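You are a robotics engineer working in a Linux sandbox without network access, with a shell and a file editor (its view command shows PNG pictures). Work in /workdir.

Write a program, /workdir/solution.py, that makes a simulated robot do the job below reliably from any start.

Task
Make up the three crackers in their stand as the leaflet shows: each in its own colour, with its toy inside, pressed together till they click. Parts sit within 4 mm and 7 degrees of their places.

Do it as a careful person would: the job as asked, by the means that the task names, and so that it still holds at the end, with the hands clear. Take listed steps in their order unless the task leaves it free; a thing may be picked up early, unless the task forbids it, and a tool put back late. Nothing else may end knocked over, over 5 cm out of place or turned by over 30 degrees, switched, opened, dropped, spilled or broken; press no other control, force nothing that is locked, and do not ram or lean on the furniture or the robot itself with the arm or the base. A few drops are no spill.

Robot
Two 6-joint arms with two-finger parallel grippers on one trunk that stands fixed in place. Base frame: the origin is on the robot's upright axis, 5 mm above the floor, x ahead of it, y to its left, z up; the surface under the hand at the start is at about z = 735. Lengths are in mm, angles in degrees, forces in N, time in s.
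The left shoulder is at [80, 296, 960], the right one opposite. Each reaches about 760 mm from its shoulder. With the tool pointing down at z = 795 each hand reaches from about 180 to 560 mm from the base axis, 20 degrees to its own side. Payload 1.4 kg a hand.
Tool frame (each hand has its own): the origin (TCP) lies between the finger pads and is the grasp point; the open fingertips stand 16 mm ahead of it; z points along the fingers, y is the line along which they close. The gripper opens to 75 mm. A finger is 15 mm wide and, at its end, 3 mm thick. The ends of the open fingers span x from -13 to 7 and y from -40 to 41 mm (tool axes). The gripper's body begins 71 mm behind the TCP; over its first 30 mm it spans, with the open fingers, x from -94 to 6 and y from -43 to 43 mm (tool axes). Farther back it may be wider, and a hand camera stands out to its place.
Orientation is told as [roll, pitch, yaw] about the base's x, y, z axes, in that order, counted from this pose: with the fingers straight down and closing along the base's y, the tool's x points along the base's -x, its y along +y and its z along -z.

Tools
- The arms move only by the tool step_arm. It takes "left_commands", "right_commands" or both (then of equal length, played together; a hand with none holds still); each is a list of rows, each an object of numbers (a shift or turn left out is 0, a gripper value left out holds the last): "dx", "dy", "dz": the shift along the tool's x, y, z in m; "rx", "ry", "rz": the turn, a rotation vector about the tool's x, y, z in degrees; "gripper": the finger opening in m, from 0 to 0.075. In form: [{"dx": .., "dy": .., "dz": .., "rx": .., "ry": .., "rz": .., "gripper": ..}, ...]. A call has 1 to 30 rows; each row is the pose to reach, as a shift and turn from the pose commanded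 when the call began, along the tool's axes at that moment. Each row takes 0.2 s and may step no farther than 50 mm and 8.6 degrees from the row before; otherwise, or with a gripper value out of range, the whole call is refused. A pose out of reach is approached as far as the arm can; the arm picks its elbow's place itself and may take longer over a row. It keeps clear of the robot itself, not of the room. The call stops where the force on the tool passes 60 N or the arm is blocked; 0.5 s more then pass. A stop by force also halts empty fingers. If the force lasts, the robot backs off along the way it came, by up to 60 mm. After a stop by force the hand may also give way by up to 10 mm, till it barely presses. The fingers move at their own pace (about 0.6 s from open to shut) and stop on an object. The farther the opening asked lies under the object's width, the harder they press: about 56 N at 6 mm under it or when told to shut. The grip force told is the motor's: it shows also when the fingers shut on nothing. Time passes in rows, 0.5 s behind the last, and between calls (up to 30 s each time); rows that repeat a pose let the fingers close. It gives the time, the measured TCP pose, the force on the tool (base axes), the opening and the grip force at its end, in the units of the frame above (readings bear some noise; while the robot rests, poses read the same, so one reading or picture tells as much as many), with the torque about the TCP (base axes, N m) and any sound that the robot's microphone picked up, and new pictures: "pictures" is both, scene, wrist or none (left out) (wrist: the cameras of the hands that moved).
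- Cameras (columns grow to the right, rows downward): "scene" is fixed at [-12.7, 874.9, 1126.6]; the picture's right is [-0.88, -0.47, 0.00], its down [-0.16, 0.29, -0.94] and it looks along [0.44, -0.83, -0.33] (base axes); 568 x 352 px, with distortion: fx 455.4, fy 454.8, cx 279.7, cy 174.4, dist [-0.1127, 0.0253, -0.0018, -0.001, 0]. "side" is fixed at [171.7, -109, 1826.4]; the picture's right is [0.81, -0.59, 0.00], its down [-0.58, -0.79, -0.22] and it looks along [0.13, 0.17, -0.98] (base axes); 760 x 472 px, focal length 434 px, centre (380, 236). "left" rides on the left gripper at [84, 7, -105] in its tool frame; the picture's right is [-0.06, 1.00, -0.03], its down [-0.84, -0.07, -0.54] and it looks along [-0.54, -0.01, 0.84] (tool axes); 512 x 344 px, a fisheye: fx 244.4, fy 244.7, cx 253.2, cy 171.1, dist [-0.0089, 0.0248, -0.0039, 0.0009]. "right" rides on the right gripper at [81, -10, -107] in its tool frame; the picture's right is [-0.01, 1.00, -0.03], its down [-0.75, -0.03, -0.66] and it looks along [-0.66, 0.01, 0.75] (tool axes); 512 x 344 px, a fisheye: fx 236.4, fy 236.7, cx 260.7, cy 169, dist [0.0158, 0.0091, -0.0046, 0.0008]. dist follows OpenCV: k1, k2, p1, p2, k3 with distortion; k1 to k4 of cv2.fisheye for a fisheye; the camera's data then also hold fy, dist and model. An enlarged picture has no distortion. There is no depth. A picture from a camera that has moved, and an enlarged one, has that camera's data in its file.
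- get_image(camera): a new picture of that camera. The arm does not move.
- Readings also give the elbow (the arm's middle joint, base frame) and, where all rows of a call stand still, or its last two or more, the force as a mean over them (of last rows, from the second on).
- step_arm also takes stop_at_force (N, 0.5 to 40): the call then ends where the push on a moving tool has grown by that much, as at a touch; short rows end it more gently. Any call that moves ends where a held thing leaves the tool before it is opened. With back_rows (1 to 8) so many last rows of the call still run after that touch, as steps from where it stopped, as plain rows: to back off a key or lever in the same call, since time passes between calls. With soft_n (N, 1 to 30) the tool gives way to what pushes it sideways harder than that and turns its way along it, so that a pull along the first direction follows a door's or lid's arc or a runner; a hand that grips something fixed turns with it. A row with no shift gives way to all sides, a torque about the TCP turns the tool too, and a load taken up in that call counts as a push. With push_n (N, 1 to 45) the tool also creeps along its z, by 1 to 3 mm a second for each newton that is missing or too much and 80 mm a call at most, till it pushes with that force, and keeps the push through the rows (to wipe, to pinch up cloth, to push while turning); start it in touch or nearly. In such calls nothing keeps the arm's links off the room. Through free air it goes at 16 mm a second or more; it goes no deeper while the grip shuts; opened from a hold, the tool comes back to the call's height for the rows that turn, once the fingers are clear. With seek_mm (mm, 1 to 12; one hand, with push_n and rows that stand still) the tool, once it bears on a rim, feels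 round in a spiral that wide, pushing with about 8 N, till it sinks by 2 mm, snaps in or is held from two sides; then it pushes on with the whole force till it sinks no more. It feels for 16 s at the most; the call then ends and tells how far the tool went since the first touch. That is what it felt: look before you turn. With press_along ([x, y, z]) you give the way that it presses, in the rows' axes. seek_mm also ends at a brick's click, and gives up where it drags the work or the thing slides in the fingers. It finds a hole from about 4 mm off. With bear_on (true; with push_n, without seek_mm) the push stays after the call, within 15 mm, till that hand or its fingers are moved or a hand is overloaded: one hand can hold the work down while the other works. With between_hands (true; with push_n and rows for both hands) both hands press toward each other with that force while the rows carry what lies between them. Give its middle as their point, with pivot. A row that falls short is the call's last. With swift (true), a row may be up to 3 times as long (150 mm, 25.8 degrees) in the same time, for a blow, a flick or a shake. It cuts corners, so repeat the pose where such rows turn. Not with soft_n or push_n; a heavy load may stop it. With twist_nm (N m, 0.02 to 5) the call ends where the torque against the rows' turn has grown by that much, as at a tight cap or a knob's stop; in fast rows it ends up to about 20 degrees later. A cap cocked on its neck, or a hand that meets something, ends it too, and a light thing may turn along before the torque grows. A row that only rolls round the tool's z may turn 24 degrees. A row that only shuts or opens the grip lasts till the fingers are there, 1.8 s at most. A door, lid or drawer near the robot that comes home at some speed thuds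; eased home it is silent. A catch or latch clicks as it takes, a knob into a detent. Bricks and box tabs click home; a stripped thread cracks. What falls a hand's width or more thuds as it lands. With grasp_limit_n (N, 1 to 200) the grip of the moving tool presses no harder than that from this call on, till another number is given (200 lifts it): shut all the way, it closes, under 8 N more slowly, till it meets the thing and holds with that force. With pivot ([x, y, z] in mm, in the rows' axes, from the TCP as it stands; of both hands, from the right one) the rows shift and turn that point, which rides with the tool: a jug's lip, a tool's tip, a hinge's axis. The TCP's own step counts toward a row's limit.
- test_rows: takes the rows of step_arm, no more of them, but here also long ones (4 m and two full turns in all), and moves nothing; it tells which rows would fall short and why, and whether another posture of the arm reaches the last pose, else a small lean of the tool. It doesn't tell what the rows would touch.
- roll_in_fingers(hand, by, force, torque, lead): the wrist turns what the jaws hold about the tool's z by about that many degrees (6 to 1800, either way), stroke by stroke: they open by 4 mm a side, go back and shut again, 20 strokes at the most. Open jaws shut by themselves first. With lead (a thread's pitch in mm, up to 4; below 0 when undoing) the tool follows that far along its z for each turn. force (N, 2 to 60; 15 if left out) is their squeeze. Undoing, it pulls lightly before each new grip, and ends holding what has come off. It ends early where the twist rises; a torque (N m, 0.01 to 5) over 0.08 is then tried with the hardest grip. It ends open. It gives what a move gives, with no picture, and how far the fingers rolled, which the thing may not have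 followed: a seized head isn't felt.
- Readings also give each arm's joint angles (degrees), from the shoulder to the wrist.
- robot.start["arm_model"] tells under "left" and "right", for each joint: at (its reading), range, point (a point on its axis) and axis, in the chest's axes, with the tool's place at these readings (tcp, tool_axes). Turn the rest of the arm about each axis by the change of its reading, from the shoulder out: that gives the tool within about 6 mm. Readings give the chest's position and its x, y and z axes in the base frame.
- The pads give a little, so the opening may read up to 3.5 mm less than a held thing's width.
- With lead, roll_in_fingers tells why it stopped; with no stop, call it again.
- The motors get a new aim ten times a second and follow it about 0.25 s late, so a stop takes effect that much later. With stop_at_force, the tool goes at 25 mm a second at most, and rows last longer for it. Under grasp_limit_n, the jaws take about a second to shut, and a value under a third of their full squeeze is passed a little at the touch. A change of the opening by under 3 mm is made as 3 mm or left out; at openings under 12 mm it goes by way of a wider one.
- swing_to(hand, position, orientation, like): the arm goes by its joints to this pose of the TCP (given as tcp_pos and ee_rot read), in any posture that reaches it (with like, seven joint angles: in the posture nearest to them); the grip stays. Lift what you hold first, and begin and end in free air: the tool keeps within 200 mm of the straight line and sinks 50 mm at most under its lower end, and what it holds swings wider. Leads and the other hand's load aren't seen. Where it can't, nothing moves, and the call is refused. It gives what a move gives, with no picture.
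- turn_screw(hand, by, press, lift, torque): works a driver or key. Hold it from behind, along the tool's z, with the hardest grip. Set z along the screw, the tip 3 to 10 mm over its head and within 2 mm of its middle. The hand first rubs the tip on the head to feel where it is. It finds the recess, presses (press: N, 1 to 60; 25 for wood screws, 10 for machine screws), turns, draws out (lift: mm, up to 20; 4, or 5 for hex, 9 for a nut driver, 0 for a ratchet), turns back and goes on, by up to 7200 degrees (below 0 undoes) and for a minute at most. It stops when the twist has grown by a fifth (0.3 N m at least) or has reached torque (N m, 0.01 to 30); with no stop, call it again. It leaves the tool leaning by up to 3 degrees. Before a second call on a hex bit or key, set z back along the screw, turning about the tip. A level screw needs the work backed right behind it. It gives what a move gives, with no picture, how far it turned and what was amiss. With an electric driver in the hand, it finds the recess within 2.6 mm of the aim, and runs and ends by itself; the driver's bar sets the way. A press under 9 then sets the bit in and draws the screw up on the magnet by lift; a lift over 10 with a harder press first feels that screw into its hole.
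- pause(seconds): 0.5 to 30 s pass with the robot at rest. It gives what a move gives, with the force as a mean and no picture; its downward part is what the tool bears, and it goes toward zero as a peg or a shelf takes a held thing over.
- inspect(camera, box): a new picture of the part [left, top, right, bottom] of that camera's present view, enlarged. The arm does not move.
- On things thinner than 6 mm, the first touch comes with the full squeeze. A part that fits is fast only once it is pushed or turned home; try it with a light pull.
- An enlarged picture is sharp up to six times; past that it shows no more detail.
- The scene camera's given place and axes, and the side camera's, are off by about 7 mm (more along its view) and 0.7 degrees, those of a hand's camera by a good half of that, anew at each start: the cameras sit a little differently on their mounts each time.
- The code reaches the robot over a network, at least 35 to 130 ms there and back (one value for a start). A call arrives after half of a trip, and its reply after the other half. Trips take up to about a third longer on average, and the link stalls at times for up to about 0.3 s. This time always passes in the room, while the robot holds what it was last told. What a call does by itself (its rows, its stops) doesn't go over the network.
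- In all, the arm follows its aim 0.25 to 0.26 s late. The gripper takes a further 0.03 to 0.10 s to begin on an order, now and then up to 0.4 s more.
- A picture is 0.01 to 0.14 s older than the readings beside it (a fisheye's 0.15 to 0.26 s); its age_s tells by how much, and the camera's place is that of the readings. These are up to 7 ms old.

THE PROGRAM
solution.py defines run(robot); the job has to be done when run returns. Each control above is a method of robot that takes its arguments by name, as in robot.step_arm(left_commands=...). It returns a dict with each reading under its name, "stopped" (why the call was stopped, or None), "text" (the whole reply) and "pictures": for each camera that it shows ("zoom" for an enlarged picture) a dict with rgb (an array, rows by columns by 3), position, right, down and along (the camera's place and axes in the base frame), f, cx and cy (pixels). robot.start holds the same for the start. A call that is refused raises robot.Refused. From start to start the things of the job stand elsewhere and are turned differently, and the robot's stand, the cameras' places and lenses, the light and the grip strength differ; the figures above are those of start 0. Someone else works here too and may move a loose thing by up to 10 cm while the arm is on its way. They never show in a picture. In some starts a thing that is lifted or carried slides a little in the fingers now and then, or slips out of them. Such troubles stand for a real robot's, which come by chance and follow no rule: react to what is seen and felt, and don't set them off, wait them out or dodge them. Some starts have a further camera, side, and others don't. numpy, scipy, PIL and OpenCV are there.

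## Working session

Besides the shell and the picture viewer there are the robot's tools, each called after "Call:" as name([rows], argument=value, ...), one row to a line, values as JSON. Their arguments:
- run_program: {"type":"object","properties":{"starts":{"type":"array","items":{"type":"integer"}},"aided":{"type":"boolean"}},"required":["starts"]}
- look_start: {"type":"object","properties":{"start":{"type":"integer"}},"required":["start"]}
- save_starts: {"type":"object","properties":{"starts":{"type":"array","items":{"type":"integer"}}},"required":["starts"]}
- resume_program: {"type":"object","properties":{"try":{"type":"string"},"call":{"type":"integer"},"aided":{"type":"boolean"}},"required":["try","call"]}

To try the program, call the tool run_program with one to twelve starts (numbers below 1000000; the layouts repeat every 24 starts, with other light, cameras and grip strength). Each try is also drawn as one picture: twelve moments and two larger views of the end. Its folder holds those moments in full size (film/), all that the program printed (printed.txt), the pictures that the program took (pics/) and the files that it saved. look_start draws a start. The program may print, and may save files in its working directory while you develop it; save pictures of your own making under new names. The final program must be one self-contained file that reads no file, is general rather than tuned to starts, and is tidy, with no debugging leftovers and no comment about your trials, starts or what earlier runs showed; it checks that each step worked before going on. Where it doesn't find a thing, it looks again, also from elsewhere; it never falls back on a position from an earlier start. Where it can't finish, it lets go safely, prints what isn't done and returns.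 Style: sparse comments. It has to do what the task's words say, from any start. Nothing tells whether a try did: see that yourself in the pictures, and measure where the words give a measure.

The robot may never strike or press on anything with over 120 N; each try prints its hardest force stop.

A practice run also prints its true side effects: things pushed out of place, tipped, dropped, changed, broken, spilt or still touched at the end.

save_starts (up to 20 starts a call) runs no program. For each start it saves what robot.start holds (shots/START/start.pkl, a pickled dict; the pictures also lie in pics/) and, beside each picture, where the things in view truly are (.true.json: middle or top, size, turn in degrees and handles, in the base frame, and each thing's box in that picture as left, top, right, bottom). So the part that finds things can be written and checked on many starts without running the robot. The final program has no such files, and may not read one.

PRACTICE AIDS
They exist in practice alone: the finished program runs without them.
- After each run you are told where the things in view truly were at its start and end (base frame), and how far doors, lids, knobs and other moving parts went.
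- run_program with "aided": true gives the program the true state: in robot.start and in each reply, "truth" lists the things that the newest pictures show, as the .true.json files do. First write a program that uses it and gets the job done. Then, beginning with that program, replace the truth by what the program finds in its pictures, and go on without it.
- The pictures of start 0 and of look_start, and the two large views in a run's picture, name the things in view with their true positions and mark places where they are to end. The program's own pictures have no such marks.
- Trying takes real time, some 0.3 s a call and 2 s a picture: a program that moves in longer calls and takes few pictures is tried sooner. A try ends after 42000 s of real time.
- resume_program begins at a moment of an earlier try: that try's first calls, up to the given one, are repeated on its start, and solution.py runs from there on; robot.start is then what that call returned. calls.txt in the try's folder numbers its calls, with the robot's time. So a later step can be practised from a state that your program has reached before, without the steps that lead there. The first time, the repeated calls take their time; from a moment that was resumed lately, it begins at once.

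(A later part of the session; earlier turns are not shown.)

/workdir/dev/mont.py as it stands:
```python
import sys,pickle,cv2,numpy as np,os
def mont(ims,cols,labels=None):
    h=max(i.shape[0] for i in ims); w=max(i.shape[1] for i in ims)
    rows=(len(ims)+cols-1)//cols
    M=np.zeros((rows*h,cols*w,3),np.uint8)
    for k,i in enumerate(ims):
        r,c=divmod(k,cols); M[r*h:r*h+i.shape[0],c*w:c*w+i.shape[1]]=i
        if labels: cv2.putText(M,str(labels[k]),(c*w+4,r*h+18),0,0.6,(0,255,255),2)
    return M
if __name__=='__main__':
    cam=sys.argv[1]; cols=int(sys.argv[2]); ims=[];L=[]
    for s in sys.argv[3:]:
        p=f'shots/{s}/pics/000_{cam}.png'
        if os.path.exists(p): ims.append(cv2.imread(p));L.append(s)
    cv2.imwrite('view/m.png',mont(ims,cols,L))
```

```bash
cd /workdir && cat src/p7*.py
```

```text
# ---------------------------------------------------------------- choosing grasps

# heights above a part's underside at which it can be gripped, with their cost
GRIP_HEIGHTS = {"foot": {54: 0, 11: 2}, "tube": {68: 0, 52: .3, 36: 1, 20: 2}, "crown": {56: 0, 12: 3},
                "die": {12: 0}, "bell": {16.5: 0}, "toadstool": {15.5: 0, 5: 6}}
BACK_OFF = 55
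CLEAR, GRAZING = 1.2, -2.5
HOVER = {"foot": 45, "toy": 40, "tube": 60, "crown": 40}
DEPTH = {"foot": Stand.SOCKET_DEPTH, "toy": 0, "tube": PLUG, "crown": PLUG}
PUSH_FITS = "tube", "crown"


def grips(thing):
    """Tool poses on an upright thing, in its axes, and their cost."""
    toy = thing.kind == "toy"
    heights = GRIP_HEIGHTS[str(thing) if toy else thing.kind]
    depths = {9: 0, 12: 8} if toy else {1: 0, 8: 1.5}
    sides = np.arange(0, 360, 90) if str(thing) == "die" else [0]
    height, depth, lean, side = lattice(list(heights), list(depths), np.arange(-180, 180, 10), sides).T
    R = spin(Z, side) @ spin(Y, -lean) @ DOWN
    p = Z * (height[:, None] - thing.shape.height / 2) * thing.size - apply(R, np.c_[depth / 3 - 3, 0 * depth, depth])
    return R, p, np.array([heights[h] + depths[d] for h, d in zip(height, depth)])


def end_grips(thing):
    """Tool poses that take a short part by its two end faces, which needs less room across it."""
    side, depth = lattice([90, -90], [4, 12, 20]).T
    R = spin(X, side) @ DOWN
    return R, -R[..., 2] * depth[:, None], depth / 4


def turns_of(thing):
    """The orientations in which the thing looks the same."""
    if str(thing) == "die":
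        return thing.R[None]
    return thing.R @ spin(Z, heading(thing.R[2]) + np.arange(0, 360, 10))


class Options:
    """For each grip, the cheapest way for an arm to have it on a thing at rest, and to come and go."""

    def __init__(self, room, arm, thing, grip_R, grip_p, wanted=None, rise=40, least=CLEAR, push=0.):
        self.arm, self.thing = arm, thing
        turns, things = turns_of(thing), room.others(thing) + [thing]
        self.span = span = thing.height if abs(grip_R[0, 2, 1]) > .8 else 2 * thing.radius
        R, p = turns @ grip_R[:, None], thing.p + apply(turns, grip_p[:, None])
        joints = np.array([arm.solve(R, p + shift) for shift in (0, Z * rise / 2, Z * rise, *(-R[..., 2] * d for d in (18, 36, BACK_OFF)))])
        leeway = arm.leeway(joints).min(0)
        if wanted is not None:
            leeway[~wanted] = -1
        k = np.nonzero(leeway > 3)
        cost, opening = np.full(leeway.shape, np.inf), np.zeros(leeway.shape)
        strain = jacobian(arm.hand, joints[0][k], thing.p)[..., 2] * -push * np.degrees(1) / STIFFNESS
        leeway[k] = np.minimum(leeway[k], arm.leeway(joints[0][k] + strain))
        cost[k] = 12 / np.maximum(leeway[k], 1) + (angle(R[k][..., 2], -Z) / 60) ** 2 + (norm(strain[:, 3:]) / 8) ** 2
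        k = np.nonzero(leeway > 3)
        clear = room.gap(arm, joints[0][k], min(span + 7, 75), things) > least
        k, gaps = (k[0][clear], k[1][clear]), np.full(leeway.shape, -9.)
        sight = np.linspace(arm.camera(joints[0][k])[1], thing.p - Z * thing.stature, 11)[:8]
        cost[k] += np.interp(np.min([other.bulk(sight).min(0) for other in things[:-1]], 0), [0, 14], [10, 0])
        shut = room.gap(arm, joints[:3, k[0], k[1]], span, things[:-1]).min(0)
        for width in np.minimum(span + np.array([7, 11, 18]), 75):
            gap = room.gap(arm, joints[[0, 3, 4, 5]][:, k[0], k[1]], width, things).min(0)
            gap = np.minimum(gap, shut) + width / 1000
            opening[k], gaps[k] = np.where(gap > gaps[k], width, opening[k]), np.maximum(gap, gaps[k])
        cost = np.where(gaps > least, cost + 15 / np.maximum(gaps, 1) + 6 * np.maximum(1 - gaps, 0), np.inf)
        best = np.arange(len(cost)), cost.argmin(1)
        self.cost, self.R, self.p, self.opening, self.gap = cost[best], R[best], p[best], opening[best], gaps[best]


def base_key(kind, colour):
    return STAND if kind == "foot" else ("tube" if kind == "crown" else "foot", colour)


def seat(room, kind, colour):
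    """Where a part belongs, from the part that it rests on."""
    part, base = Thing(kind, colour, room.size), room.things[base_key(kind, colour)]
    if kind == "foot":
        point = [(COLOURS.index(colour) - 1) * Stand.PITCH, Stand.SOCKET_Y, 10 - Stand.SOCKET_DEPTH]
    else:
        point = Z * (base.shape.height / 2 - (0 if kind == "toy" else PLUG))
    return part.at(spin(Z, heading(room.things[STAND].R[:, 0])), base.world(point) + Z * part.height / 2)


def grounded(room, thing, R, spot):
    """The thing, so turned, touching the mat at this spot."""
    return thing.at(R, np.r_[spot[:2], room.floor + thing.at(R, spot).stature])


def rests(room, thing, lying, count=8):
    """Poses in which the thing could be set down on free parts of the mat."""
    points = TABLE[::2, ::2].reshape(-1, 3) + Z * (room.floor + 15)
    points = points[room.off_mat(points) < -thing.reach - 12 * lying]
    space = room.clearance(room.arms[0], np.c_[points, np.zeros(len(points))][:, None], [], ground=False)
    space = np.min([space, *(other.bulk(points) - 15 * (other.key == STAND) for other in room.others(thing))], 0)
    poses, tilt = [], lying * (96 if str(thing) == "toadstool" and thing.axis[2] < -.8 else thing.lying)
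    for _ in range(count):
        if space.max() > (thing.reach if lying else thing.radius) + 8:
            spot = points[space.argmax()]
            space[norm(points - spot) < 70] = 0
            for yaw in np.arange(0, 360, 60 if lying else 120 if str(thing) == "die" else 360) + room.rng.uniform(0, 60):
                poses.append(grounded(room, thing, spin(Z, yaw) @ spin(X, tilt), spot))
    return poses


class Plan:
    """The cheapest grip and arm that serve both to take a thing and to put it somewhere."""

    def __init__(self, takes, puts, grip_cost, final=True):
        costs = np.array([take.cost + put.cost + grip_cost for take, put in zip(takes, puts)])
        costs += 0 if final else max(norm(takes[0].thing.p - puts[0].thing.p) - 150, 0) / 120
        i, k = np.unravel_index(costs.argmin(), costs.shape)
        self.cost, self.arm, self.thing, self.goal, self.final = costs[i, k], takes[i].arm, takes[i].thing, puts[i].thing, final
        self.R, self.p, self.opening, self.span = takes[i].R[k], takes[i].p[k], takes[i].opening[k], takes[i].span


def cheapest(plans):
    return min(plans, key=lambda plan: plan.cost)


def plan_for(room, thing, least=CLEAR):
    """Take the thing straight to its seat or, where that is awkward, to a rest for a new grip."""
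    (grip_R, grip_p, cost), goal = grips(thing), seat(room, *thing.key)
    cost = cost + 2 * room.rng.random(len(cost)) * room.mishaps[thing.key]
    takes = [Options(room, arm, thing, grip_R, grip_p, least=least) for arm in room.arms]
    puts = [Options(room, arm, goal, grip_R, grip_p, rise=HOVER[goal.kind]) for arm in room.arms]
    eyes = grip_p + grip_R @ room.arms[0].mount[1] + Z * thing.height / 2
    blind = (thing.kind != "foot") * np.interp(angle(eyes, Z), [10, 28], [9, 0])
    best = Plan(takes, puts, cost + blind)
    for lying, bearable in (False, 16), (True, 40):
        if best.cost > bearable + 10 * room.detours[thing.key]:
            for rest in rests(room, thing, lying, 4 if lying else 8):
                between = [Options(room, take.arm, rest, grip_R, grip_p, np.minimum(take.cost, put.cost) < max(30, take.cost.min() + 5))
                           for take, put in zip(takes, puts)]
                plan = Plan(takes, between, cost, False)
                onward = min(Plan(between, puts, cost + blind).cost, room.rng.uniform(45, 65) + 20 * lying)
                plan.cost += onward + 3 + 10 * room.detours[thing.key]
                best = cheapest([best, plan])
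    return best


def hemmed_in(room, thing):
    """Whether the growing crackers could come to bar the way to a thing."""
    if room.things[STAND].bulk(thing.p[None])[0] > 200:
        return False
    future = copy.copy(room)
    future.things = {STAND: room.things[STAND]}
    for key in PARTS[:PARTS.index((thing.kind, COLOURS[-1])) + 1]:
        future.add(seat(future, *key))
    return all(Options(future, arm, thing, *grips(thing)[:2]).cost.min() > 12 for arm in room.arms)


def on_brink(room, thing):
    """Whether a round part lies so near the mat's edge that it may roll off."""
    return thing.kind != "toy" and abs(thing.axis[2]) < .2 and room.off_mat(thing.p) > -8 and thing.p[2] - thing.stature > room.floor - 4


def plan_aside(room, thing, ways=grips):
    """Take a thing to a free place at which it stays within reach."""
    grip_R, grip_p, cost = ways(thing)
    takes = [Options(room, arm, thing, grip_R, grip_p) for arm in room.arms]
    plans = [Plan(takes, [Options(room, take.arm, rest, grip_R, grip_p, take.cost < 30) for take in takes], cost, False)
             for lying in (False, True) for rest in rests(room, thing, lying, 5) if norm(rest.p - thing.p) > 60]
    plans = sorted(plans, key=lambda plan: plan.cost) + [Plan(takes, takes, np.inf)]
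    return next(plan for plan in plans if np.isinf(plan.cost) or not hemmed_in(room, plan.goal))


def next_plan(room, due, loose):
    """Save any loose part that could get out of reach; else take the easiest one that is due; else make room for that."""
    for at_risk, thing in itertools.product((on_brink, hemmed_in), loose):
        if room.detours[thing.key] < 3 and at_risk(room, thing):
            plan = plan_for(room, thing) if thing in due else plan_aside(room, thing)
            if plan.cost < 30:
                return plan
    for least in CLEAR, GRAZING:
        plan = cheapest(plan_for(room, thing, least) for thing in due)
        if np.isfinite(plan.cost):
            return plan
    for wanted, other in sorted(itertools.product(due, loose), key=lambda pair: norm(pair[0].p - pair[1].p)):
        if norm(other.p - wanted.p) < 150 and room.detours[other.key] < 4:
            plan = plan_aside(room, other, end_grips if other is wanted else grips)
            if np.isfinite(plan.cost):
                return plan
    raise Trouble(f"neither hand can take the {due[0]}")
```

```bash
cd /workdir && cat src/p2*.py src/p3*.py
```

```text
# ---------------------------------------------------------------- pictures

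# hue and its spread, least and most saturation, and how much that fades in bright light
PAINTS = np.array([(357, 12, .35, 1, .3), (140, 25, .28, 1, .9), (218, 14, .35, 1, .3), (41, 11, .42, 1, .9), (35, 12, .2, .7, .6),
                   (30, 16, .22, .9, .6), (40, 12, .5, 1, 0), (21, 8, .5, 1, 0), (32, 16, .18, .9, .5)])


def step_up(x):
    return .5 + .5 * np.tanh(x)


def likeness(rgb):
    """How well white-balanced colours match each paint, 0 to 1."""
    flat = np.ascontiguousarray(rgb, np.float32).reshape(-1, 1, 3)
    hue, saturation, value = cv2.cvtColor(flat, cv2.COLOR_RGB2HSV).transpose(2, 0, 1)
    saturation = saturation * value / (value + .04)
    centre, spread, least, most, fading = PAINTS.T.astype(np.float32)
    glare = np.clip((value - .4) * 1.8, 0, 1.1)
    off = (((hue - centre + 180) % 360 - 180) / (spread + 8 * glare ** 4 * (saturation < .3))) ** 2
    match = step_up((saturation * (1 + glare * fading) - least) * 14) * step_up((most - saturation) * 14 + 2) / (1 + .3 * off * off)
    ivory = step_up((.38 - saturation) * 14) * step_up((value - .13) * 20)
    return np.hstack([match, ivory, step_up((.8 - value) * 6), ivory * 0]).reshape(rgb.shape[:-1] + (-1,))


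class Photo:
    """An undistorted picture and the pose that it was taken from."""
    balls = ()

    def __init__(self, picture):
        self.rgb, self.f = picture["rgb"], picture["f"]
        self.centre = np.array([picture["cx"], picture["cy"]]) - .5
        self.R, self.p = camera_pose(picture)
        self.white = np.full(3, 180, np.float32)
        self.free = np.ones(self.rgb.shape[:2], bool)

    def paints(self):
        """The likeness of each pixel to each paint, 0 to 255. Only small round spots count as dark."""
        scale = min(1, 300 / self.f)
        smooth = cv2.GaussianBlur(cv2.resize(self.rgb / self.white, None, None, scale, scale, cv2.INTER_AREA), (0, 0), .7)
        match, shade = likeness(smooth), np.log(smooth.mean(2) + .1)
        radii = np.round(np.hypot(*np.mgrid[-5:6, -5:6]))
        rings = np.max([cv2.erode(shade, np.uint8(radii == radius)) for radius in (2, 3, 4, 5)], 0)
        spots = np.clip((rings - shade - .025) * 20, 0, 1) * (rings > cv2.blur(shade, (31, 31)) - .2)
        spots = np.maximum(spots, .7 * cv2.dilate(spots, np.uint8(radii <= 1)))
        match[..., DARK] = spots * likeness(cv2.blur(smooth, (5, 5)))[..., IVORY]
        match[..., IVORY] *= (1 - match[..., DARK] ** 2) * step_up((shade - cv2.blur(shade, (9, 9))) * 20 + .6)
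        return cv2.resize(np.uint8(match * 255), self.free.shape[::-1])

    def project(self, points):
        v = (points - self.p) @ self.R
        return v[..., :2] / np.maximum(v[..., 2:], 1) * self.f + self.centre, v[..., 2]

    def rays(self, pixels):
        """Directions in the camera's axes."""
        v = (pixels - self.centre) / self.f
        return unit(np.concatenate([v, np.ones(v.shape[:-1] + (1,))], -1))

    def lookup(self, points):
        """Rows and columns of points, and whether the picture shows them clear of the hand."""
        pixels, depth = self.project(points)
        cells = np.round(pixels).astype(int)
        kept = np.clip(cells, 2, np.array(self.free.shape[::-1]) - 3)
        index = kept[..., 1], kept[..., 0]
        return index, (kept == cells).all(-1) & (depth > 20) & self.free[index]

    def colours(self, pixels):
        return cv2.remap(self.rgb.astype(np.float32), pixels.astype(np.float32), None, cv2.INTER_LINEAR,
                         borderMode=cv2.BORDER_REPLICATE) / self.white


def camera_pose(picture):
    u, _, vt = np.linalg.svd(np.c_[picture["right"], picture["down"], picture["along"]])
    return u @ vt, np.array(picture["position"], float)


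def screened(points, eye, things, balls=()):
    """Which points are hidden from the eye by any of the things or balls."""
    rays, lengths = unit(points - eye), norm(points - eye)
    hidden = np.zeros(len(points), bool)
    if len(balls):
        centres = balls[:, :3] - eye
        along = np.clip(rays @ centres.T, 0, lengths[:, None] - 2)
        hidden = (norm(rays[:, None] * along[..., None] - centres) < balls[:, 3] + 1.5).any(1)
    for thing in things:
        along = rays @ (thing.p - eye)
        near = np.flatnonzero((norm(eye + rays * along[:, None] - thing.p) < thing.reach + 1) & ~hidden)
        if len(near):
            depths = np.minimum(along[near, None] + np.arange(-thing.reach, thing.reach, 2), lengths[near, None] - 2)
            hidden[near] = thing.distance(eye + rays[near, None] * depths[..., None]).min(1) < .3
    return hidden


def find_edges(thing, photo, span, others):
    """Search across the expected outline. Gives its points and directions, and the best three offsets and strengths."""
    points, across, behind, ahead = thing.shape.outline(thing.local(photo.p))
    points, across = thing.world(points), across @ thing.R.T
    shown = photo.lookup(points)[1] & ~screened(points, photo.p, others, photo.balls)
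    points, across, behind, ahead = points[shown], across[shown], behind[shown], ahead[shown]
    if not shown.any():
        return points, across, np.zeros((0, 3)), np.zeros((0, 3))
    pixel = 1 / np.median(norm(photo.project(points + across)[0] - photo.project(points)[0]))
    step = max(.6 * pixel, span / 45)
    offsets = np.arange(-int(span / step) - 6, int(span / step) + 7) * step
    colours = photo.colours(photo.project(points[:, None] + across[:, None] * offsets[:, None])[0])
    slope = norm(ndimage.gaussian_filter1d(np.sqrt(colours + .01), 1.3, axis=1, order=1))
    match, rows = likeness(ndimage.uniform_filter1d(colours, 3, axis=1)), np.arange(len(points))[:, None]
    gloom = np.clip((.3 - ndimage.uniform_filter1d(colours, 3, axis=1).max(2)) * 4, 0, .6)
    a, b = (np.maximum(match[rows[:, 0], :, paint], gloom) for paint in (behind, ahead))
    plain = np.where(np.isin(np.minimum(behind, ahead), BOLD), .8, .4 * (np.minimum(behind, ahead) != IVORY))[:, None]
    a, b = np.where(behind[:, None] == AIR, 1 - plain * b, a), np.where(ahead[:, None] == AIR, 1 - plain * a, b)
    low, mid, high = slope[:, 3:-5], slope[:, 4:-4], slope[:, 5:-3]
    strength = (a[:, :-8] + .08) * (b[:, 8:] + .08) * mid ** 2 / (mid ** 2 + .016 ** 2) * (mid >= low) * (mid > high)
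    best = np.argsort(-strength)[:, :3]
    low, mid, high = low[rows, best], mid[rows, best], high[rows, best]
    found = offsets[best + 4] + step * np.clip(.5 * (high - low) / (2 * mid - low - high + 1e-9), -.5, .5)
    return points, across, found, np.minimum(strength[rows, best] * 1.5, 1)


def fit(thing, photos, others=(), spans=(8, 4, 1.5), loose=(20,) * 6, axes=np.eye(3), sizing=1e-3, noise=.15):
    """Refine a pose on its edges. loose is the spread allowed along and about the axes, sizing that in per cent of size.
    The result's support is the share of its visible outline that the photos bear out."""
    thing, moved, rng = thing.at(thing.R, thing.p), np.zeros(7), np.random.default_rng(0)
    basis = block_diag(axes, axes, 1)
    prior = basis @ np.diag(np.r_[loose, sizing] ** -2.) @ basis.T
    for span in spans:
        points, across, found, strength = map(np.concatenate, zip(*(find_edges(thing, p, span, others) for p in photos)))
        if len(points) < 20:
            thing.support = 0.
            break
        arm = points - thing.p
        J = np.c_[across, np.radians(np.cross(arm, across)), (arm * across).sum(1) / 100]

        def solve(weight, offsets):
            return np.linalg.solve((J.T * weight[:, None]) @ J + prior, ((weight * offsets) @ J - prior @ moved)[..., None])[..., 0]

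        def match(changes, scale):
            fits = strength / (1 + ((found - (changes @ J.T)[..., None]) / scale) ** 2) ** 1.5
            return fits.max(2), found[np.arange(len(J)), fits.argmax(2)]

        drawn = strength * rng.random((60,) + strength.shape) ** 2
        chosen = rng.random(drawn.shape[:2]) < 12 * strength[:, 0] / (strength[:, 0].sum() + 1e-9)
        chosen[0] = False
        changes = solve(chosen / (span / 4) ** 2, found[np.arange(len(J)), drawn.argmax(2)])
        changes[0] = 0
        for scale in np.geomspace(max(span / 4, noise), max(span / 14, noise * 1.5), 6):
            weight, offsets = match(changes, scale)
            changes = solve(weight / (3 * scale) ** 2, offsets)
        weight, offsets = match(changes, scale)
        best = (weight.sum(1) - 2 * ((moved + changes) @ prior * (moved + changes)).sum(1)).argmax()
        change = changes[best]
        moved += change
        thing.p, thing.R, thing.size = thing.p + change[:3], turn(change[3:6]) @ thing.R, thing.size * (1 + change[6] / 100)
        thing.support = np.mean(((abs(found - (J @ change)[:, None]) < 3 * noise) & (strength > .2)).any(1))
    return thing


def find_white(photos):
    """One camera's colour for white, from the pale parts of the table."""
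    spots = lattice(np.arange(280, 700, 12), np.arange(-600, 600, 12), [745])
    colours = np.vstack([photo.rgb[index][shown] for photo in photos for index, shown in [photo.lookup(spots)]]) + 1.
    tints = colours / np.median(colours / colours.mean(1)[:, None], 0)
    pale = colours[tints.min(1) > .8 * tints.max(1)]
    sound = pale[pale.max(1) <= max(248, np.median(pale.max(1)))]
    white = sound[sound.mean(1) >= np.percentile(sound.mean(1), 65)].mean(0)
    return np.float32(white / white.mean() * np.percentile(pale.mean(1), 85))


# ---------------------------------------------------------------- the arms

STIFFNESS = np.radians([80, 80, 80, 11, 10, 10]) * 1000
FRICTION = np.array([.27, .8, .6, .5, .42, .38])
# rows: joint offsets, sag per N m, play, the camera's turn and shift on its bracket, the base's turn and shift, gear ripple
USUAL_ERRORS = np.array([[0, .2, 0, 0, 0, 0], [0, .041, .032, .33, .5, 0], [.15, 0, 0, .08, .1, 0], [0] * 6,
                         [0, -1.1, 0, 0, 0, 0], [0] * 6, [0] * 6])
ERROR_SPREAD = np.array([[.7, .7, .7, 3, 3, 3], [.01, .004, .004, .15, .2, .1], [.04, .02, .02, .05, .05, .05],
                         [.35, .35, .35, 6, 6, 6], [.35, .35, .01, 5, 5, 5], [.1] * 6, [.1] * 6])
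# sections of a finger: tool z, least tool x, thickness
FINGER = np.array([(-71, -93, 22), (-56, -93, 22), (-38, -45, 17), (-5, -17, 6), (16, -3, 3)], float)
WIDE_VIEW = [90, 0, 430, 228]


class Trouble(Exception):
    """A step did not work out."""


def jacobian(hand, q, point=None):
    """Shift of a point on the tool, and the tool's turn, for a degree of each joint."""
    _, p, points, axes = chain(hand, q)
    point = p if point is None else point
    return np.concatenate([np.radians(np.cross(axes, point[..., None, :] - points)), axes], -1)


def true_joints(hand, q, slack, errors, strain=0):
    R, _, points, axes = chain(hand, q)
    middles = np.array([points[0], (points[1] + points[2]) / 2, (points[2] + points[3]) / 2,
                        .3 * points[3] + .7 * points[4], points[4] + 35 * R[:, 2], points[4] + 70 * R[:, 2]])
    weights = np.triu(np.tile([0, 14.4, 9.6, 4.6, 3.9, 6.9], (6, 1)))
    load = ((np.cross(weights @ middles - weights.sum(1)[:, None] * points, -Z) * axes).sum(1) + strain) / 1000
    ripple = (errors[5:] * ring(2 * q).T[:2]).sum(0)
    return q + errors[0] + errors[1] * load + errors[2] * np.r_[slack, np.tanh(load[1:] / .05)] + ripple


class Arm:
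    """q holds the joint angles as read and aim those last commanded; paths are given in true angles."""

    def __init__(self, robot, hand, sounds):
        self.robot, self.hand, self.lens = robot, hand, robot.start["pictures"][hand]
        self.errors, self.lag = USUAL_ERRORS.copy(), np.array([-FRICTION, FRICTION])
        self.white = np.full(3, 180, np.float32)
        self.q, self.slack, self.strain, self.held, self.sounds, self.still = None, 0., np.zeros(6), None, sounds, True
        self.read(robot.start)
        self.aim = self.q
        (R, p), (camera_R, camera_p) = chain(hand, self.q)[:2], camera_pose(self.lens)
        self.mount = R.T @ camera_R, (camera_p - p) @ R

    def read(self, reply):
        self.reply, side, key = reply, SIDE[self.hand], self.hand + "_"
        q = (np.delete(reply[key + "joint angles"], 2) - [0, 0, 0, 0, 90, 0]) * [side, 1, 1, 1, side, side]
        R, p = chain(self.hand, q)[:2]
        told = Rotation.from_euler("xyz", reply[key + "ee_rot"], degrees=True).as_matrix() @ DOWN
        weight = np.repeat([.3, 1], 3)
        J = jacobian(self.hand, q) * weight
        q = q + np.linalg.solve(J @ J.T + np.eye(6), J @ (np.r_[reply[key + "tcp_pos"] - p, turn_of(told @ R.T)] * weight))
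        if self.q is not None:
            self.slack = np.clip(self.slack - (q - self.q)[0] / USUAL_ERRORS[2, 0], -1, 1)
        self.q, self.gap = q, reply[key + "finger_gap"]
        self.listen(reply)

    def listen(self, reply):
        heard = " ".join(re.findall("heard.*", reply.get("text", ""))).replace("snap", "click")
        self.sounds.update(sound for sound in ("click", "pop", "thud") if sound in heard)
        return reply

    @property
    def joints(self):
        return true_joints(self.hand, self.q, self.slack, self.errors, self.strain)

    @property
    def pose(self):
        return self.forward(self.joints)

    @property
    def load(self):
        """The held thing where it is now."""
        R, p = self.pose
        return self.held.at(R @ self.held.R, p + R @ self.held.p)

    def hold(self, thing):
        R, p = self.pose
        self.held = thing.at(R.T @ thing.R, (thing.p - p) @ R)

    def base(self, errors=None):
        """The turn and shift from where the arm should stand to where it does."""
        error = (self.errors if errors is None else errors)[4]
        R = turn(error[:3])
        return R, error[3:] + shoulder(self.hand) - R @ shoulder(self.hand)

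    def forward(self, joints, errors=None):
        (R, p), (base_R, base_p) = chain(self.hand, joints)[:2], self.base(errors)
        return base_R @ R, p @ base_R.T + base_p

    def solve(self, R, p):
        base_R, base_p = self.base()
        return joints_for(self.hand, base_R.T @ R, (p - base_p) @ base_R)

    def leeway(self, joints):
        """The least of the degrees left to a joint limit or to the chest, and of the millimetres left to a straight arm."""
        q = joints - self.errors[0]
        left = np.concatenate([q - LOWEST, HIGHEST - q, (q[..., 2:3] - 14) ** 2 / 50 - 3, 83 - SIDE[self.hand] * q[..., :1]], -1)
        return np.nan_to_num(left.min(-1), nan=-1)

    def bracket(self, errors=None):
        error = (self.errors if errors is None else errors)[3]
        return turn(error[:3]) @ self.mount[0], self.mount[1] + error[3:]

    def camera(self, joints, errors=None):
        (R, p), (camera_R, camera_p) = self.forward(joints, errors), self.bracket(errors)
        return R @ camera_R, p + R @ camera_p

    def send(self, aims, opening=None, pace=1., **options):
        """Command joint angles, through rows as short as step_arm wants them."""
        aims = np.vstack([self.aim, np.clip(aims, LOWEST, HIGHEST)])
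        fine = []
        for a, b in zip(aims, aims[1:]):
            rate = (b - a) @ jacobian(self.hand, np.linspace(a, b, 5))
            count = int(max(norm(rate[:, :3]).max() / 42, norm(rate[:, 3:]).max() / 7.5) / pace) + 1
            fine.extend(np.linspace(a, b, count + 1)[1:])
        for first in range(0, len(fine), 30):
            part = np.array(fine[first:first + 30])
            (R, p), (Rs, ps) = chain(self.hand, self.aim)[:2], chain(self.hand, part)[:2]
            rows = [dict(zip(("dx", "dy", "dz", "rx", "ry", "rz"), row), **{} if opening is None else
                         {"gripper": float(np.clip(opening, 0, 75)) / 1000})
                    for row in np.c_[(ps - p) @ R / 1000, turn_of(R.T @ Rs)].tolist()]
            self.read(self.robot.step_arm(**{self.hand + "_commands": rows}, **options))
            self.aim, self.still, why = part[-1], abs(part[-1] - self.aim).max() < .5, self.reply["stopped"]
            if why or abs(self.aim - self.q + self.strain / STIFFNESS).max() > (25 if self.strain.any() else 9):
                self.take_up()
                raise Trouble(f"the {self.hand} arm was stopped: {why or 'it fell short'}")

    def take_up(self):
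        """Make the commanded pose the one that the arm is in."""
        self.aim, self.strain, key = self.q, np.zeros(6), self.hand + "_"
        with contextlib.suppress(self.robot.Refused):
            self.read(self.robot.swing_to(hand=self.hand, position=list(self.reply[key + "tcp_pos"]),
                                          orientation=list(self.reply[key + "ee_rot"]), like=list(self.reply[key + "joint angles"])))

    def follow(self, path, **options):
        """Go through joint angles, leading each joint by the lag that its friction has shown."""
        goals = np.atleast_2d(path) - (self.joints - self.q)
        aims, before, lead = [], self.q, np.clip(self.aim - self.q, *self.lag)
        for goal in goals:
            way = np.sign(goal - before) * (abs(goal - before) > .04)
            wanted = np.where(way == 0, .8 * lead + .2 * self.lag.mean(0), np.where(way > 0, *self.lag[::-1]))
            if not aims:
                aims.append(before + .8 * wanted + .2 * self.lag.mean(0))
            before, lead = goal, wanted
            aims.append(goal + lead)
        self.send(aims, **options)
        if abs(self.aim - self.q).max() > 3:
            return self.take_up()
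        self.lag += .6 * np.clip(goals[-1] - self.q, -.6, .6) * [way < 0, way > 0]
        half = np.clip((self.lag[1] - self.lag[0]) / 2, .2 * FRICTION, 3 * FRICTION)
        self.lag = np.clip(self.lag.mean(0), -2.8, 2.8) + [-half, half]

    def line(self, R, p, step=8):
        from_R, from_p = self.pose
        twist = turn_of(R @ from_R.T)
        shares = np.linspace(0, 1, int(max(norm(p - from_p) / step, norm(twist) / 4)) + 2)[1:, None]
        path = self.solve(turn(shares * twist) @ from_R, from_p + shares * (p - from_p))
        if np.isnan(path).any() or self.leeway(path).min() < -2:
            raise Trouble(f"the {self.hand} arm cannot reach there")
        self.follow(path)

    def settle(self, R, p, tolerance, point=np.zeros(3), tries=6):
        """Go straight to a pose, correcting until this point of the tool is near enough."""
        for k in range(tries):
            self.line(R, p)
            now_R, now_p = self.pose
            if norm((now_p - p + (now_R - R) @ point) * [1, 1, .4]) < tolerance + .05 * k:
                break

    def ease(self, R, p):
        """One slow move that may end in a touch, and so teaches nothing about friction."""
        lag = self.lag.copy()
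        self.line(R, p, 1.5)
        self.lag = lag

    def press(self, R, p, point, force):
        """Push down through the point, keeping the tool's axes and its place in plan."""
        strain = force * np.degrees(jacobian(self.hand, self.joints, point)[:, 2])
        miss = self.solve(R, np.r_[p[:2], self.pose[1][2]]) - true_joints(self.hand, self.q, self.slack, self.errors, strain)
        more, self.strain = strain - self.strain, strain
        self.send(np.linspace(self.aim, self.aim + np.nan_to_num(miss) * .5 - more / STIFFNESS, 3)[1:])

    def surge(self, factor):
        """Raise the push by a factor and return to it in the same call, as one that ends far behind its aim counts as blocked."""
        self.send([self.q + (self.aim - self.q) * factor] * 3 + [self.aim])

    def fingers(self, opening, **options):
        self.send([self.aim] * 3, opening, **options)

    def photo(self, box=WIDE_VIEW):
        if not self.still:
            self.send([self.aim])
        photo = Photo(self.listen(self.robot.inspect(camera=self.hand, box=box))["pictures"]["zoom"])
        photo.arm, photo.q, photo.slack, photo.gap = self, self.q, self.slack, self.gap
        self.register(photo)
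        return photo

    def register(self, photo):
        """Give a photo its pose and white, and mask the hand in it."""
        photo.white, (photo.R, photo.p) = self.white, self.bracket()
        pieces = [lattice([-88, 6], [-44, 44], [-92, -62]), lattice([-73, -15], [-30, 30], [-140, -92])]
        for side, k in itertools.product((-1, 1), range(len(FINGER) - 1)):
            pieces.append(np.vstack([lattice([x - 1.5, 7.5], side * (photo.gap / 2 + np.array([-1, thick + 1.5])), [z + 1])
                                     for z, x, thick in FINGER[k:k + 2]]))
        mask = np.ones(photo.rgb.shape[:2], np.uint8)
        for piece in pieces:
            cv2.fillConvexPoly(mask, cv2.convexHull(photo.project(piece)[0].round().astype(np.int32)), 0)
        photo.free = mask > 0
        photo.R, photo.p = self.camera(true_joints(self.hand, photo.q, photo.slack, self.errors, self.strain))

    def close_up(self, things, margin=10):
        """A photo of just the part of the view that holds the things."""
        points = np.vstack([thing.surface for thing in things])
        R, p = self.camera(self.joints)
        v, lens = (points - p) @ R, self.lens
        v[:, 2] = np.maximum(v[:, 2], 20)
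        K = np.array([[lens["f"], 0, lens["cx"]], [0, lens.get("fy", lens["f"]), lens["cy"]], [0, 0, 1]])
        pixels = cv2.fisheye.distortPoints(v[None, :, :2] / v[None, :, 2:], K, np.array(lens["dist"], float))[0]
        size = np.array(lens["rgb"].shape[1::-1])
        half = np.clip(np.ptp(pixels, axis=0).max() / 2 + margin * lens["f"] / norm(v).min(), 20, 130)
        middle = np.clip((pixels.min(0) + pixels.max(0)) / 2, [half + 30, half], size - [half + 30, half])
        return self.photo(np.r_[middle - half, middle + half].round().astype(int).tolist())
```

```bash
cd /workdir && cat dev/lib.py dev/wrap.py dev/ed.py && ls runs | tail -30
```

```text
import os;os.environ["OPENBLAS_NUM_THREADS"]="1"
import glob,sys,pickle,os,time
for _f in sorted(glob.glob('/workdir/src/p*.py')): exec(compile(open(_f).read(),_f,'exec'))
from mont import mont
np.set_printoptions(precision=2,suppress=True,linewidth=170)
def draw(ph,things,span=None,others=()):
    im=np.clip((ph.rgb/ph.white*.72)**.8*255,0,255).astype(np.uint8)[:,:,::-1].copy()
    im[~ph.free]=im[~ph.free]//2+[60,0,60]
    for t in things:
        P,N,d,w=find_edges(t,ph,span or 1,[o for o in others if o is not t])
        for u,k in zip(ph.project(P)[0],((w>.2)&(abs(d)<.45*(span or 1))).any(1)): cv2.circle(im,tuple(np.round(u).astype(int).tolist()),2,(255,255,0) if k else (255,0,255),-1)
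    return im
def show(ims,cols,sc=1,labels=None,name='m'):
    if sc!=1: ims=[cv2.resize(i,None,fx=sc,fy=sc,interpolation=cv2.INTER_AREA) for i in ims]
    cv2.imwrite(f'/workdir/view/{name}.png',mont(ims,cols,labels))
class Replay:
    def __init__(s,run): s.L=pickle.load(open(f'/workdir/runs/{run}/log.pkl','rb'));s.start=s.L[0][2]
    def inspect(s,**k): return s.cur
def replay(run):
    rb=Replay(run);arms=[Arm(rb,h,set()) for h in SIDE];P=[];T={}
    for n,k,o in rb.L:
        for t in o.get('truth') or []:T.setdefault(t['name'],t)
        if 'left_tcp_pos' in o:
            for a in arms:a.read(o)
        if n=='inspect' and k['camera'] in SIDE:
            rb.cur=o;ph=arms[k['camera']=='right'].photo(k['box']);ph.box=k['box'];P.append(ph)
    return arms,P,T
S6=[0,1,2,3,5,6,7,8,9,10,11,36]
def tname(kind,c): return 'cracker stand' if kind=='stand' else {'red':'wooden die','green':'little brass bell','blue':'toy toadstool'}[c] if kind=='toy' else f'{c} cracker {kind}'
KEYS=[('stand','')]+[(k,c) for k in('foot','toy','tube','crown') for c in COLOURS]
def tthings(T,k,c):
    t=T.get(tname(k,c));s=T['cracker stand']['size'][0]/260
    return [] if t is None else [Thing(k,c,s,spin(Z,t['yaw'])@spin(X,g*t['tilt']),np.array(t['centre'],float)) for g in((1,-1) if t['tilt'] else (1,))]
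def cached(s):
    arms,P,T,pts=pickle.load(open(f'/tmp/c{s}.pkl','rb'));R,t=pickle.load(open(f'/tmp/al{s}.pkl','rb'));W=[p for p in P if p.box==WIDE_VIEW]
    for a in arms:a.white=find_white([p for p in W if p.arm is a])
    for p in P:p.white=p.arm.white
    true=lambda k:[x.at(R.T@x.R,(x.p-t)@R) for x in tthings(T,*k)]
    return arms,P,W,T,pts,true
def crop(ph,p,r,n=96,img=None):
    u,d=ph.project(p);h=r*ph.f/d
    im=np.clip((ph.rgb/ph.white*.72)**.8*255,0,255).astype(np.uint8)[:,:,::-1] if img is None else img
    return cv2.warpAffine(im,np.array([[2*h/n,0,u[0]-h],[0,2*h/n,u[1]-h]]),(n,n),flags=cv2.INTER_CUBIC|cv2.WARP_INVERSE_MAP)
def mk(t): return Thing(*t)
def mkph(run,d):
    im=cv2.imread(f'/workdir/runs/{run}/p{d["id"]:03d}.png',-1);p=Photo.__new__(Photo);p.rgb=im[:,:,2::-1].copy();p.free=im[:,:,3]>230;p.__dict__.update(d);return p
def fits(run): return pickle.load(open(f'/workdir/runs/{run}/fits.pkl','rb'))
def getfit(run,i,F=None):
    who,t,P,O,a,k,r,s=(F or fits(run))[i];r=mk(r);r.support=s;return who,mk(t),[mkph(run,p) for p in P],[mk(o) for o in O],a,k,r
def state(run,n):
    d=pickle.load(open(f'/workdir/runs/{run}/state{n:02d}.pkl','rb'));arms=[]
    for v in d['arms']:a=Arm.__new__(Arm);a.__dict__.update(v);a.held=a.held and mk(a.held);a.errors=np.vstack([a.errors,np.zeros((2,6))])[:7];arms.append(a)
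    room=Room(arms);room.__dict__.update(d['room']);[room.add(mk(t)) for t in d['things']];job=Job.__new__(Job);job.arms,job.room,job.done=arms,room,d['done'];job.clicked=d.get('clicked',set());job.sounds=set();job.click_force=12;job.doubts=dict.fromkeys(PARTS,0);job.watcher=None
    return job,[mkph(run,p) for p in d['photos']]
def survey(run):
    A,P=pickle.load(open(f'/workdir/runs/{run}/survey.pkl','rb'));arms=[];photos=[]
    for v in A:a=Arm.__new__(Arm);a.__dict__.update(v);arms.append(a)
    for v in P:p=Photo.__new__(Photo);p.__dict__.update(v);p.arm=arms[v['arm']=='right'];photos.append(p)
    return arms,photos
def first_photos(run):
    import json
    job,_=state(run,1);arms=job.arms;photos=[];last={}
    for a in arms:a.errors=USUAL_ERRORS.copy();a.white=np.full(3,180,np.float32);a.strain=np.zeros(6)
    for i,f in enumerate(sorted(glob.glob(f'/workdir/runs/{run}/pics/0??_zoom.json'))[:18]):
        d=json.load(open(f));d['rgb']=cv2.imread(f[:-4]+'png')[:,:,::-1].copy();ph=Photo(d);a=arms[i%2]
        R=ph.R@a.mount[0].T;ph.q=joints_for(a.hand,R,ph.p-R@a.mount[1]);ph.slack=-np.sign(ph.q[0]-last.get(a.hand,-10 if a.hand=='left' else -20));last[a.hand]=ph.q[0]
        ph.arm,ph.gap=a,74.9;a.register(ph);photos.append(ph)
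    return arms,photos


# ---------------------------------------------------------------- dev wrapper
import time,pickle,sys,traceback
np.set_printoptions(precision=1,suppress=True,linewidth=200)
_S=dict(n=0,calls=0,t=0,ph=0,T={},job=None,trouble=0)
_LOG=open('log.txt','w')
def log(*a): print(f"[{_S['calls']} {_S['t']:.0f}s]",*a,file=_LOG,flush=True)
def tname(kind,c): return 'cracker stand' if kind=='stand' else {'red':'wooden die','green':'little brass bell','blue':'toy toadstool'}[c] if kind=='toy' else f'{c} cracker {kind}'
class _Robot:
    def __init__(s,r): s.r=r;s.start=r.start;s.Refused=r.Refused
    def __getattr__(s,n):
        def f(**k):
            _S['calls']+=1
            try:o=getattr(s.r,n)(**k)
            except s.Refused as e:log('REFUSED',n,e);raise
            _S['t']=o.get('t',_S['t'])
            for t in o.get('truth') or []:_S['T'][t['name']]=t
            for c in COLOURS:
                t,u=(next((x for x in o.get('truth') or [] if x['name']==tname(k,c)),None) for k in('toy','foot'))
                if t and u and _S['job'] and ('toy',c) in _S['job'].done:
                    d=np.r_[np.array(t['centre'][:2])-u['centre'][:2],t['tilt']/2]
                    if c not in _S or norm(d-_S[c])>1.5:_S[c]=d;log('TOY',c,d)
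            for l in o['text'].split('\n'):
                if n in('step_arm','swing_to') and not re.match('(t|left_|right_|chest|heard|left joints|right joints)',l) and (h:=re.sub(r'[-\d.]+','',l)) and _S.setdefault(h,0)<4:_S[h]+=1;log('TEXT',l[:300])
            if o.get('stopped'):log('STOPPED',o['stopped'])
            for l in o['text'].split('\n'):
                if any(w in l for w in('click','thud','sound','crack ','heard')):log('SOUND',l[:150])
            return o
        return f
def _overlay(ph,things,others):
    im=ph.rgb[:,:,::-1].copy()
    for t in things:
        P,_,d,w=find_edges(t,ph,1,[o for o in others if o.key!=t.key])
        for u,k in zip(ph.project(P)[0],((w>.2)&(abs(d)<.45)).any(1)): cv2.circle(im,tuple(np.round(u).astype(int).tolist()),2,(255,255,0) if k else (255,0,255),-1)
    return im
def _keep(ph):
    if not hasattr(ph,'id'):
        _S['ph']+=1;ph.id=_S['ph'];cv2.imwrite(f'p{ph.id:03d}.png',np.dstack([ph.rgb[:,:,::-1],ph.free*np.uint8(55)+np.uint8(200)]))
    return dict(id=ph.id,f=ph.f,centre=ph.centre,R=ph.R,p=ph.p.copy(),white=ph.white,balls=ph.balls)
def _t(t): return (t.kind,t.colour,t.size,t.R,t.p.copy())
_FITS=[]
Arm.force=property(lambda s:np.array(s.reply.get(s.hand+"_mean force",s.reply[s.hand+"_wrist_force"])))
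_fit=fit
def fit(thing,photos,others=(),*a,**k):
    others=list(others);r=_fit(thing,photos,others,*a,**k);who=sys._getframe(1).f_code.co_name
    if who!='judge' or photos[0].f>400:
        _FITS.append((who,_t(thing),[_keep(p) for p in photos],[_t(o) for o in others],a,k,_t(r),r.support))
        log(f'   fit#{len(_FITS)-1} {who} {thing} n{len(photos)} s{r.support:.2f} d{r.p-thing.p} a{norm(turn_of(twist_between(thing,r))):.1f} tilt{angle(r.axis,Z):.1f}')
    return r
def _true(key):
    T=_S['T'];b=('stand','') if key[0]=='foot' else ('tube' if key[0]=='crown' else 'foot',key[1])
    if tname(*key) in T and tname(*b) in T:
        t,u=T[tname(*key)],T[tname(*b)];d=np.array(t['centre'])-u['centre'];s=_S['job'].room.size
        if key[0]=='foot':d=d-spin(Z,u['yaw'])@[(COLOURS.index(key[1])-1)*88*s,6*s,0]
        d[2]-=s*{'foot':31,'toy':33+shape_of(*key).height/2,'tube':65.7,'crown':65.7}[key[0]];return f"TRUE {d} tilt {t['tilt']} base {u['centre']} {u['tilt']}"
    return ''
def _wrap(cls,name,before=None,after=None):
    f=getattr(cls,name)
    def g(s,*a,**k):
        if before:before(s,*a,**k)
        r=f(s,*a,**k)
        if after:after(s,r,*a,**k)
        return r
    setattr(cls,name,g)
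def _dump():
    pickle.dump(_FITS,open('fits.pkl','wb'))
def _state(s,photos=()):
    r=s.room;_S['n']+=1
    pickle.dump(dict(things=[_t(t) for t in r.things.values()],room={k:v for k,v in vars(r).items() if k not in('arms','things')},done=set(s.done),clicked=set(s.clicked),click_force=s.click_force,photos=[_keep(p) for p in photos],
        arms=[{k:(_t(v) if k=='held' and v else v) for k,v in vars(a).items() if k not in('robot','reply','lens')} for a in s.arms]),open(f'state{_S["n"]:02d}.pkl','wb'));_dump();return f'state{_S["n"]}'
def _things(s,*a,**k): log('THINGS',' | '.join(f'{t} {t.p.round()} t{angle(t.axis,Z):.0f} m{t.merit:.2f}' for t in s.room.things.values() if t.key not in s.done),'size %.3f floor %.1f'%(s.room.size,s.room.floor),'done',len(s.done))
_wrap(Job,'search',lambda s,p,*a,**k:log('SEARCH',_state(s,p)),_things)
def _step(s):
    log('STEP',_state(s))
    if _S['t']>2700:raise KeyboardInterrupt
_wrap(Job,'step',_step)
_wrap(Job,'grasp',lambda s,p:log('== GRASP',p.thing,p.arm.hand,'cost %.1f'%p.cost,'final',p.final,'lean %.0f'%angle(p.R[:,2],-Z),'open %.0f'%p.opening),lambda s,r,p:log('  grasped',r,'gap',p.arm.gap,'of %.1f'%(2*p.thing.radius),p.arm.force))
_wrap(Job,'sight',None,lambda s,r,arm,*a:log('  sight',np.array(offset(arm.load,r)),arm.load.p-r.p,_true(r.key),'lean %.0f'%angle(arm.pose[0][:,2],-Z),'watch',(w:=s.watcher) and np.array([norm(v:=w.camera(w.joints)[1]-r.p),90-angle(v,Z),(heading(v)-heading(arm.camera(arm.joints)[1]-r.p))%180]).round()))
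_wrap(Job,'ease_down',None,lambda s,r,arm,g,h:log('  ease %.1f'%h,np.array(offset(arm.load,g)),'out %.1f'%((underside(arm.load)-underside(g))[:2]@unit((g.p-shoulder(arm.hand))[:2])),'F',arm.force))
_wrap(Arm,'press',None,lambda s,r,R,p,pt,F,**k:log('  press %.0f'%F,s.pose[1]-p,'tilt %.1f'%norm(turn_of(s.pose[0]@R.T)),'F',s.force,'gap',s.gap))
_wrap(Job,'check',None,lambda s,r,arm,g,*a:log('  CHECK',g,g.key in s.done,'clicked',g.key in s.clicked,_true(g.key)))
_wrap(Job,'set_down',lambda s,arm,rest=None:log('  SET DOWN',rest and rest.p,_state(s)))
_wrap(Job,'tamp',lambda s,t:log('== TAMP',t))
_wrap(Job,'press_home',lambda s,arm,*a:log('  tamping',arm.hand,'lean %.0f'%angle(arm.pose[0][:,2],-Z),arm.q))
_wrap(Job,'measure',None,lambda s,r,*a:sys._getframe(2).f_code.co_name=='check' and log('  final',np.array(offset(*r))))
_wrap(Arm,'take_up',lambda s:_S['calls']>2 and log('RESYNC',s.hand,s.aim-s.q,s.q,[f.name for f in traceback.extract_stack()[::-1][3:9] if f.name!='g']))
_wrap(Job,'touch',None,lambda s,r,arm,t,R,tip:log('  touched',(top_of(r)-arm.pose[1])@arm.pose[0]-tip))
_print=print
def print(*a,**k):
    if 'file' not in k:
        log('PRINT',*a,' < '.join(f.name for f in traceback.extract_tb(sys.exc_info()[2])[::-1] if f.name!='g'))
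        _S['trouble']+=1
        if _S['trouble']>MAX_TROUBLE and 'again' in a[0]:_print(*a);raise KeyboardInterrupt
    _print(*a,**k)
_run=run
MAX_TROUBLE=6
def run(robot):
    t0=time.time();_wrap(Job,'__init__',None,lambda s,*a:_S.update(job=s))
    try:_run(_Robot(robot))
    except BaseException:log(traceback.format_exc());_print(traceback.format_exc()[-80:])
    _dump();log('END real %.0f cpu %.0f'%(time.time()-t0,time.process_time()))
class F:
    def __init__(s,n):
        import glob;s.f=glob.glob(f'/workdir/src/p{n}_*.py')[0] if isinstance(n,int) else '/workdir/'+n;s.s=open(s.f).read()
    def __enter__(s):return s
    def __exit__(s,e,*a):
        if not e:open(s.f,'w').write(s.s)
    def r(s,a,b):
        assert a in s.s,a;s.s=s.s.replace(a,b)
    def cut(s,a,b,new):
        i=s.s.index(a);j=s.s.index(b,i+1) if b else len(s.s);s.s=s.s[:i]+new+s.s[j:]
027_start218
027_start219
027_start220
027_start221
028_start219
031_start211
032_start210
032_start211
032_start212
032_start214
032_start216
032_start217
032_start218
032_start219
032_start220
032_start90
032_start91
032_start92
033_start121
033_start122
033_start125
033_start126
033_start127
033_start128
033_start129
033_start130
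033_start131
033_start133
033_start134
033_start135
```

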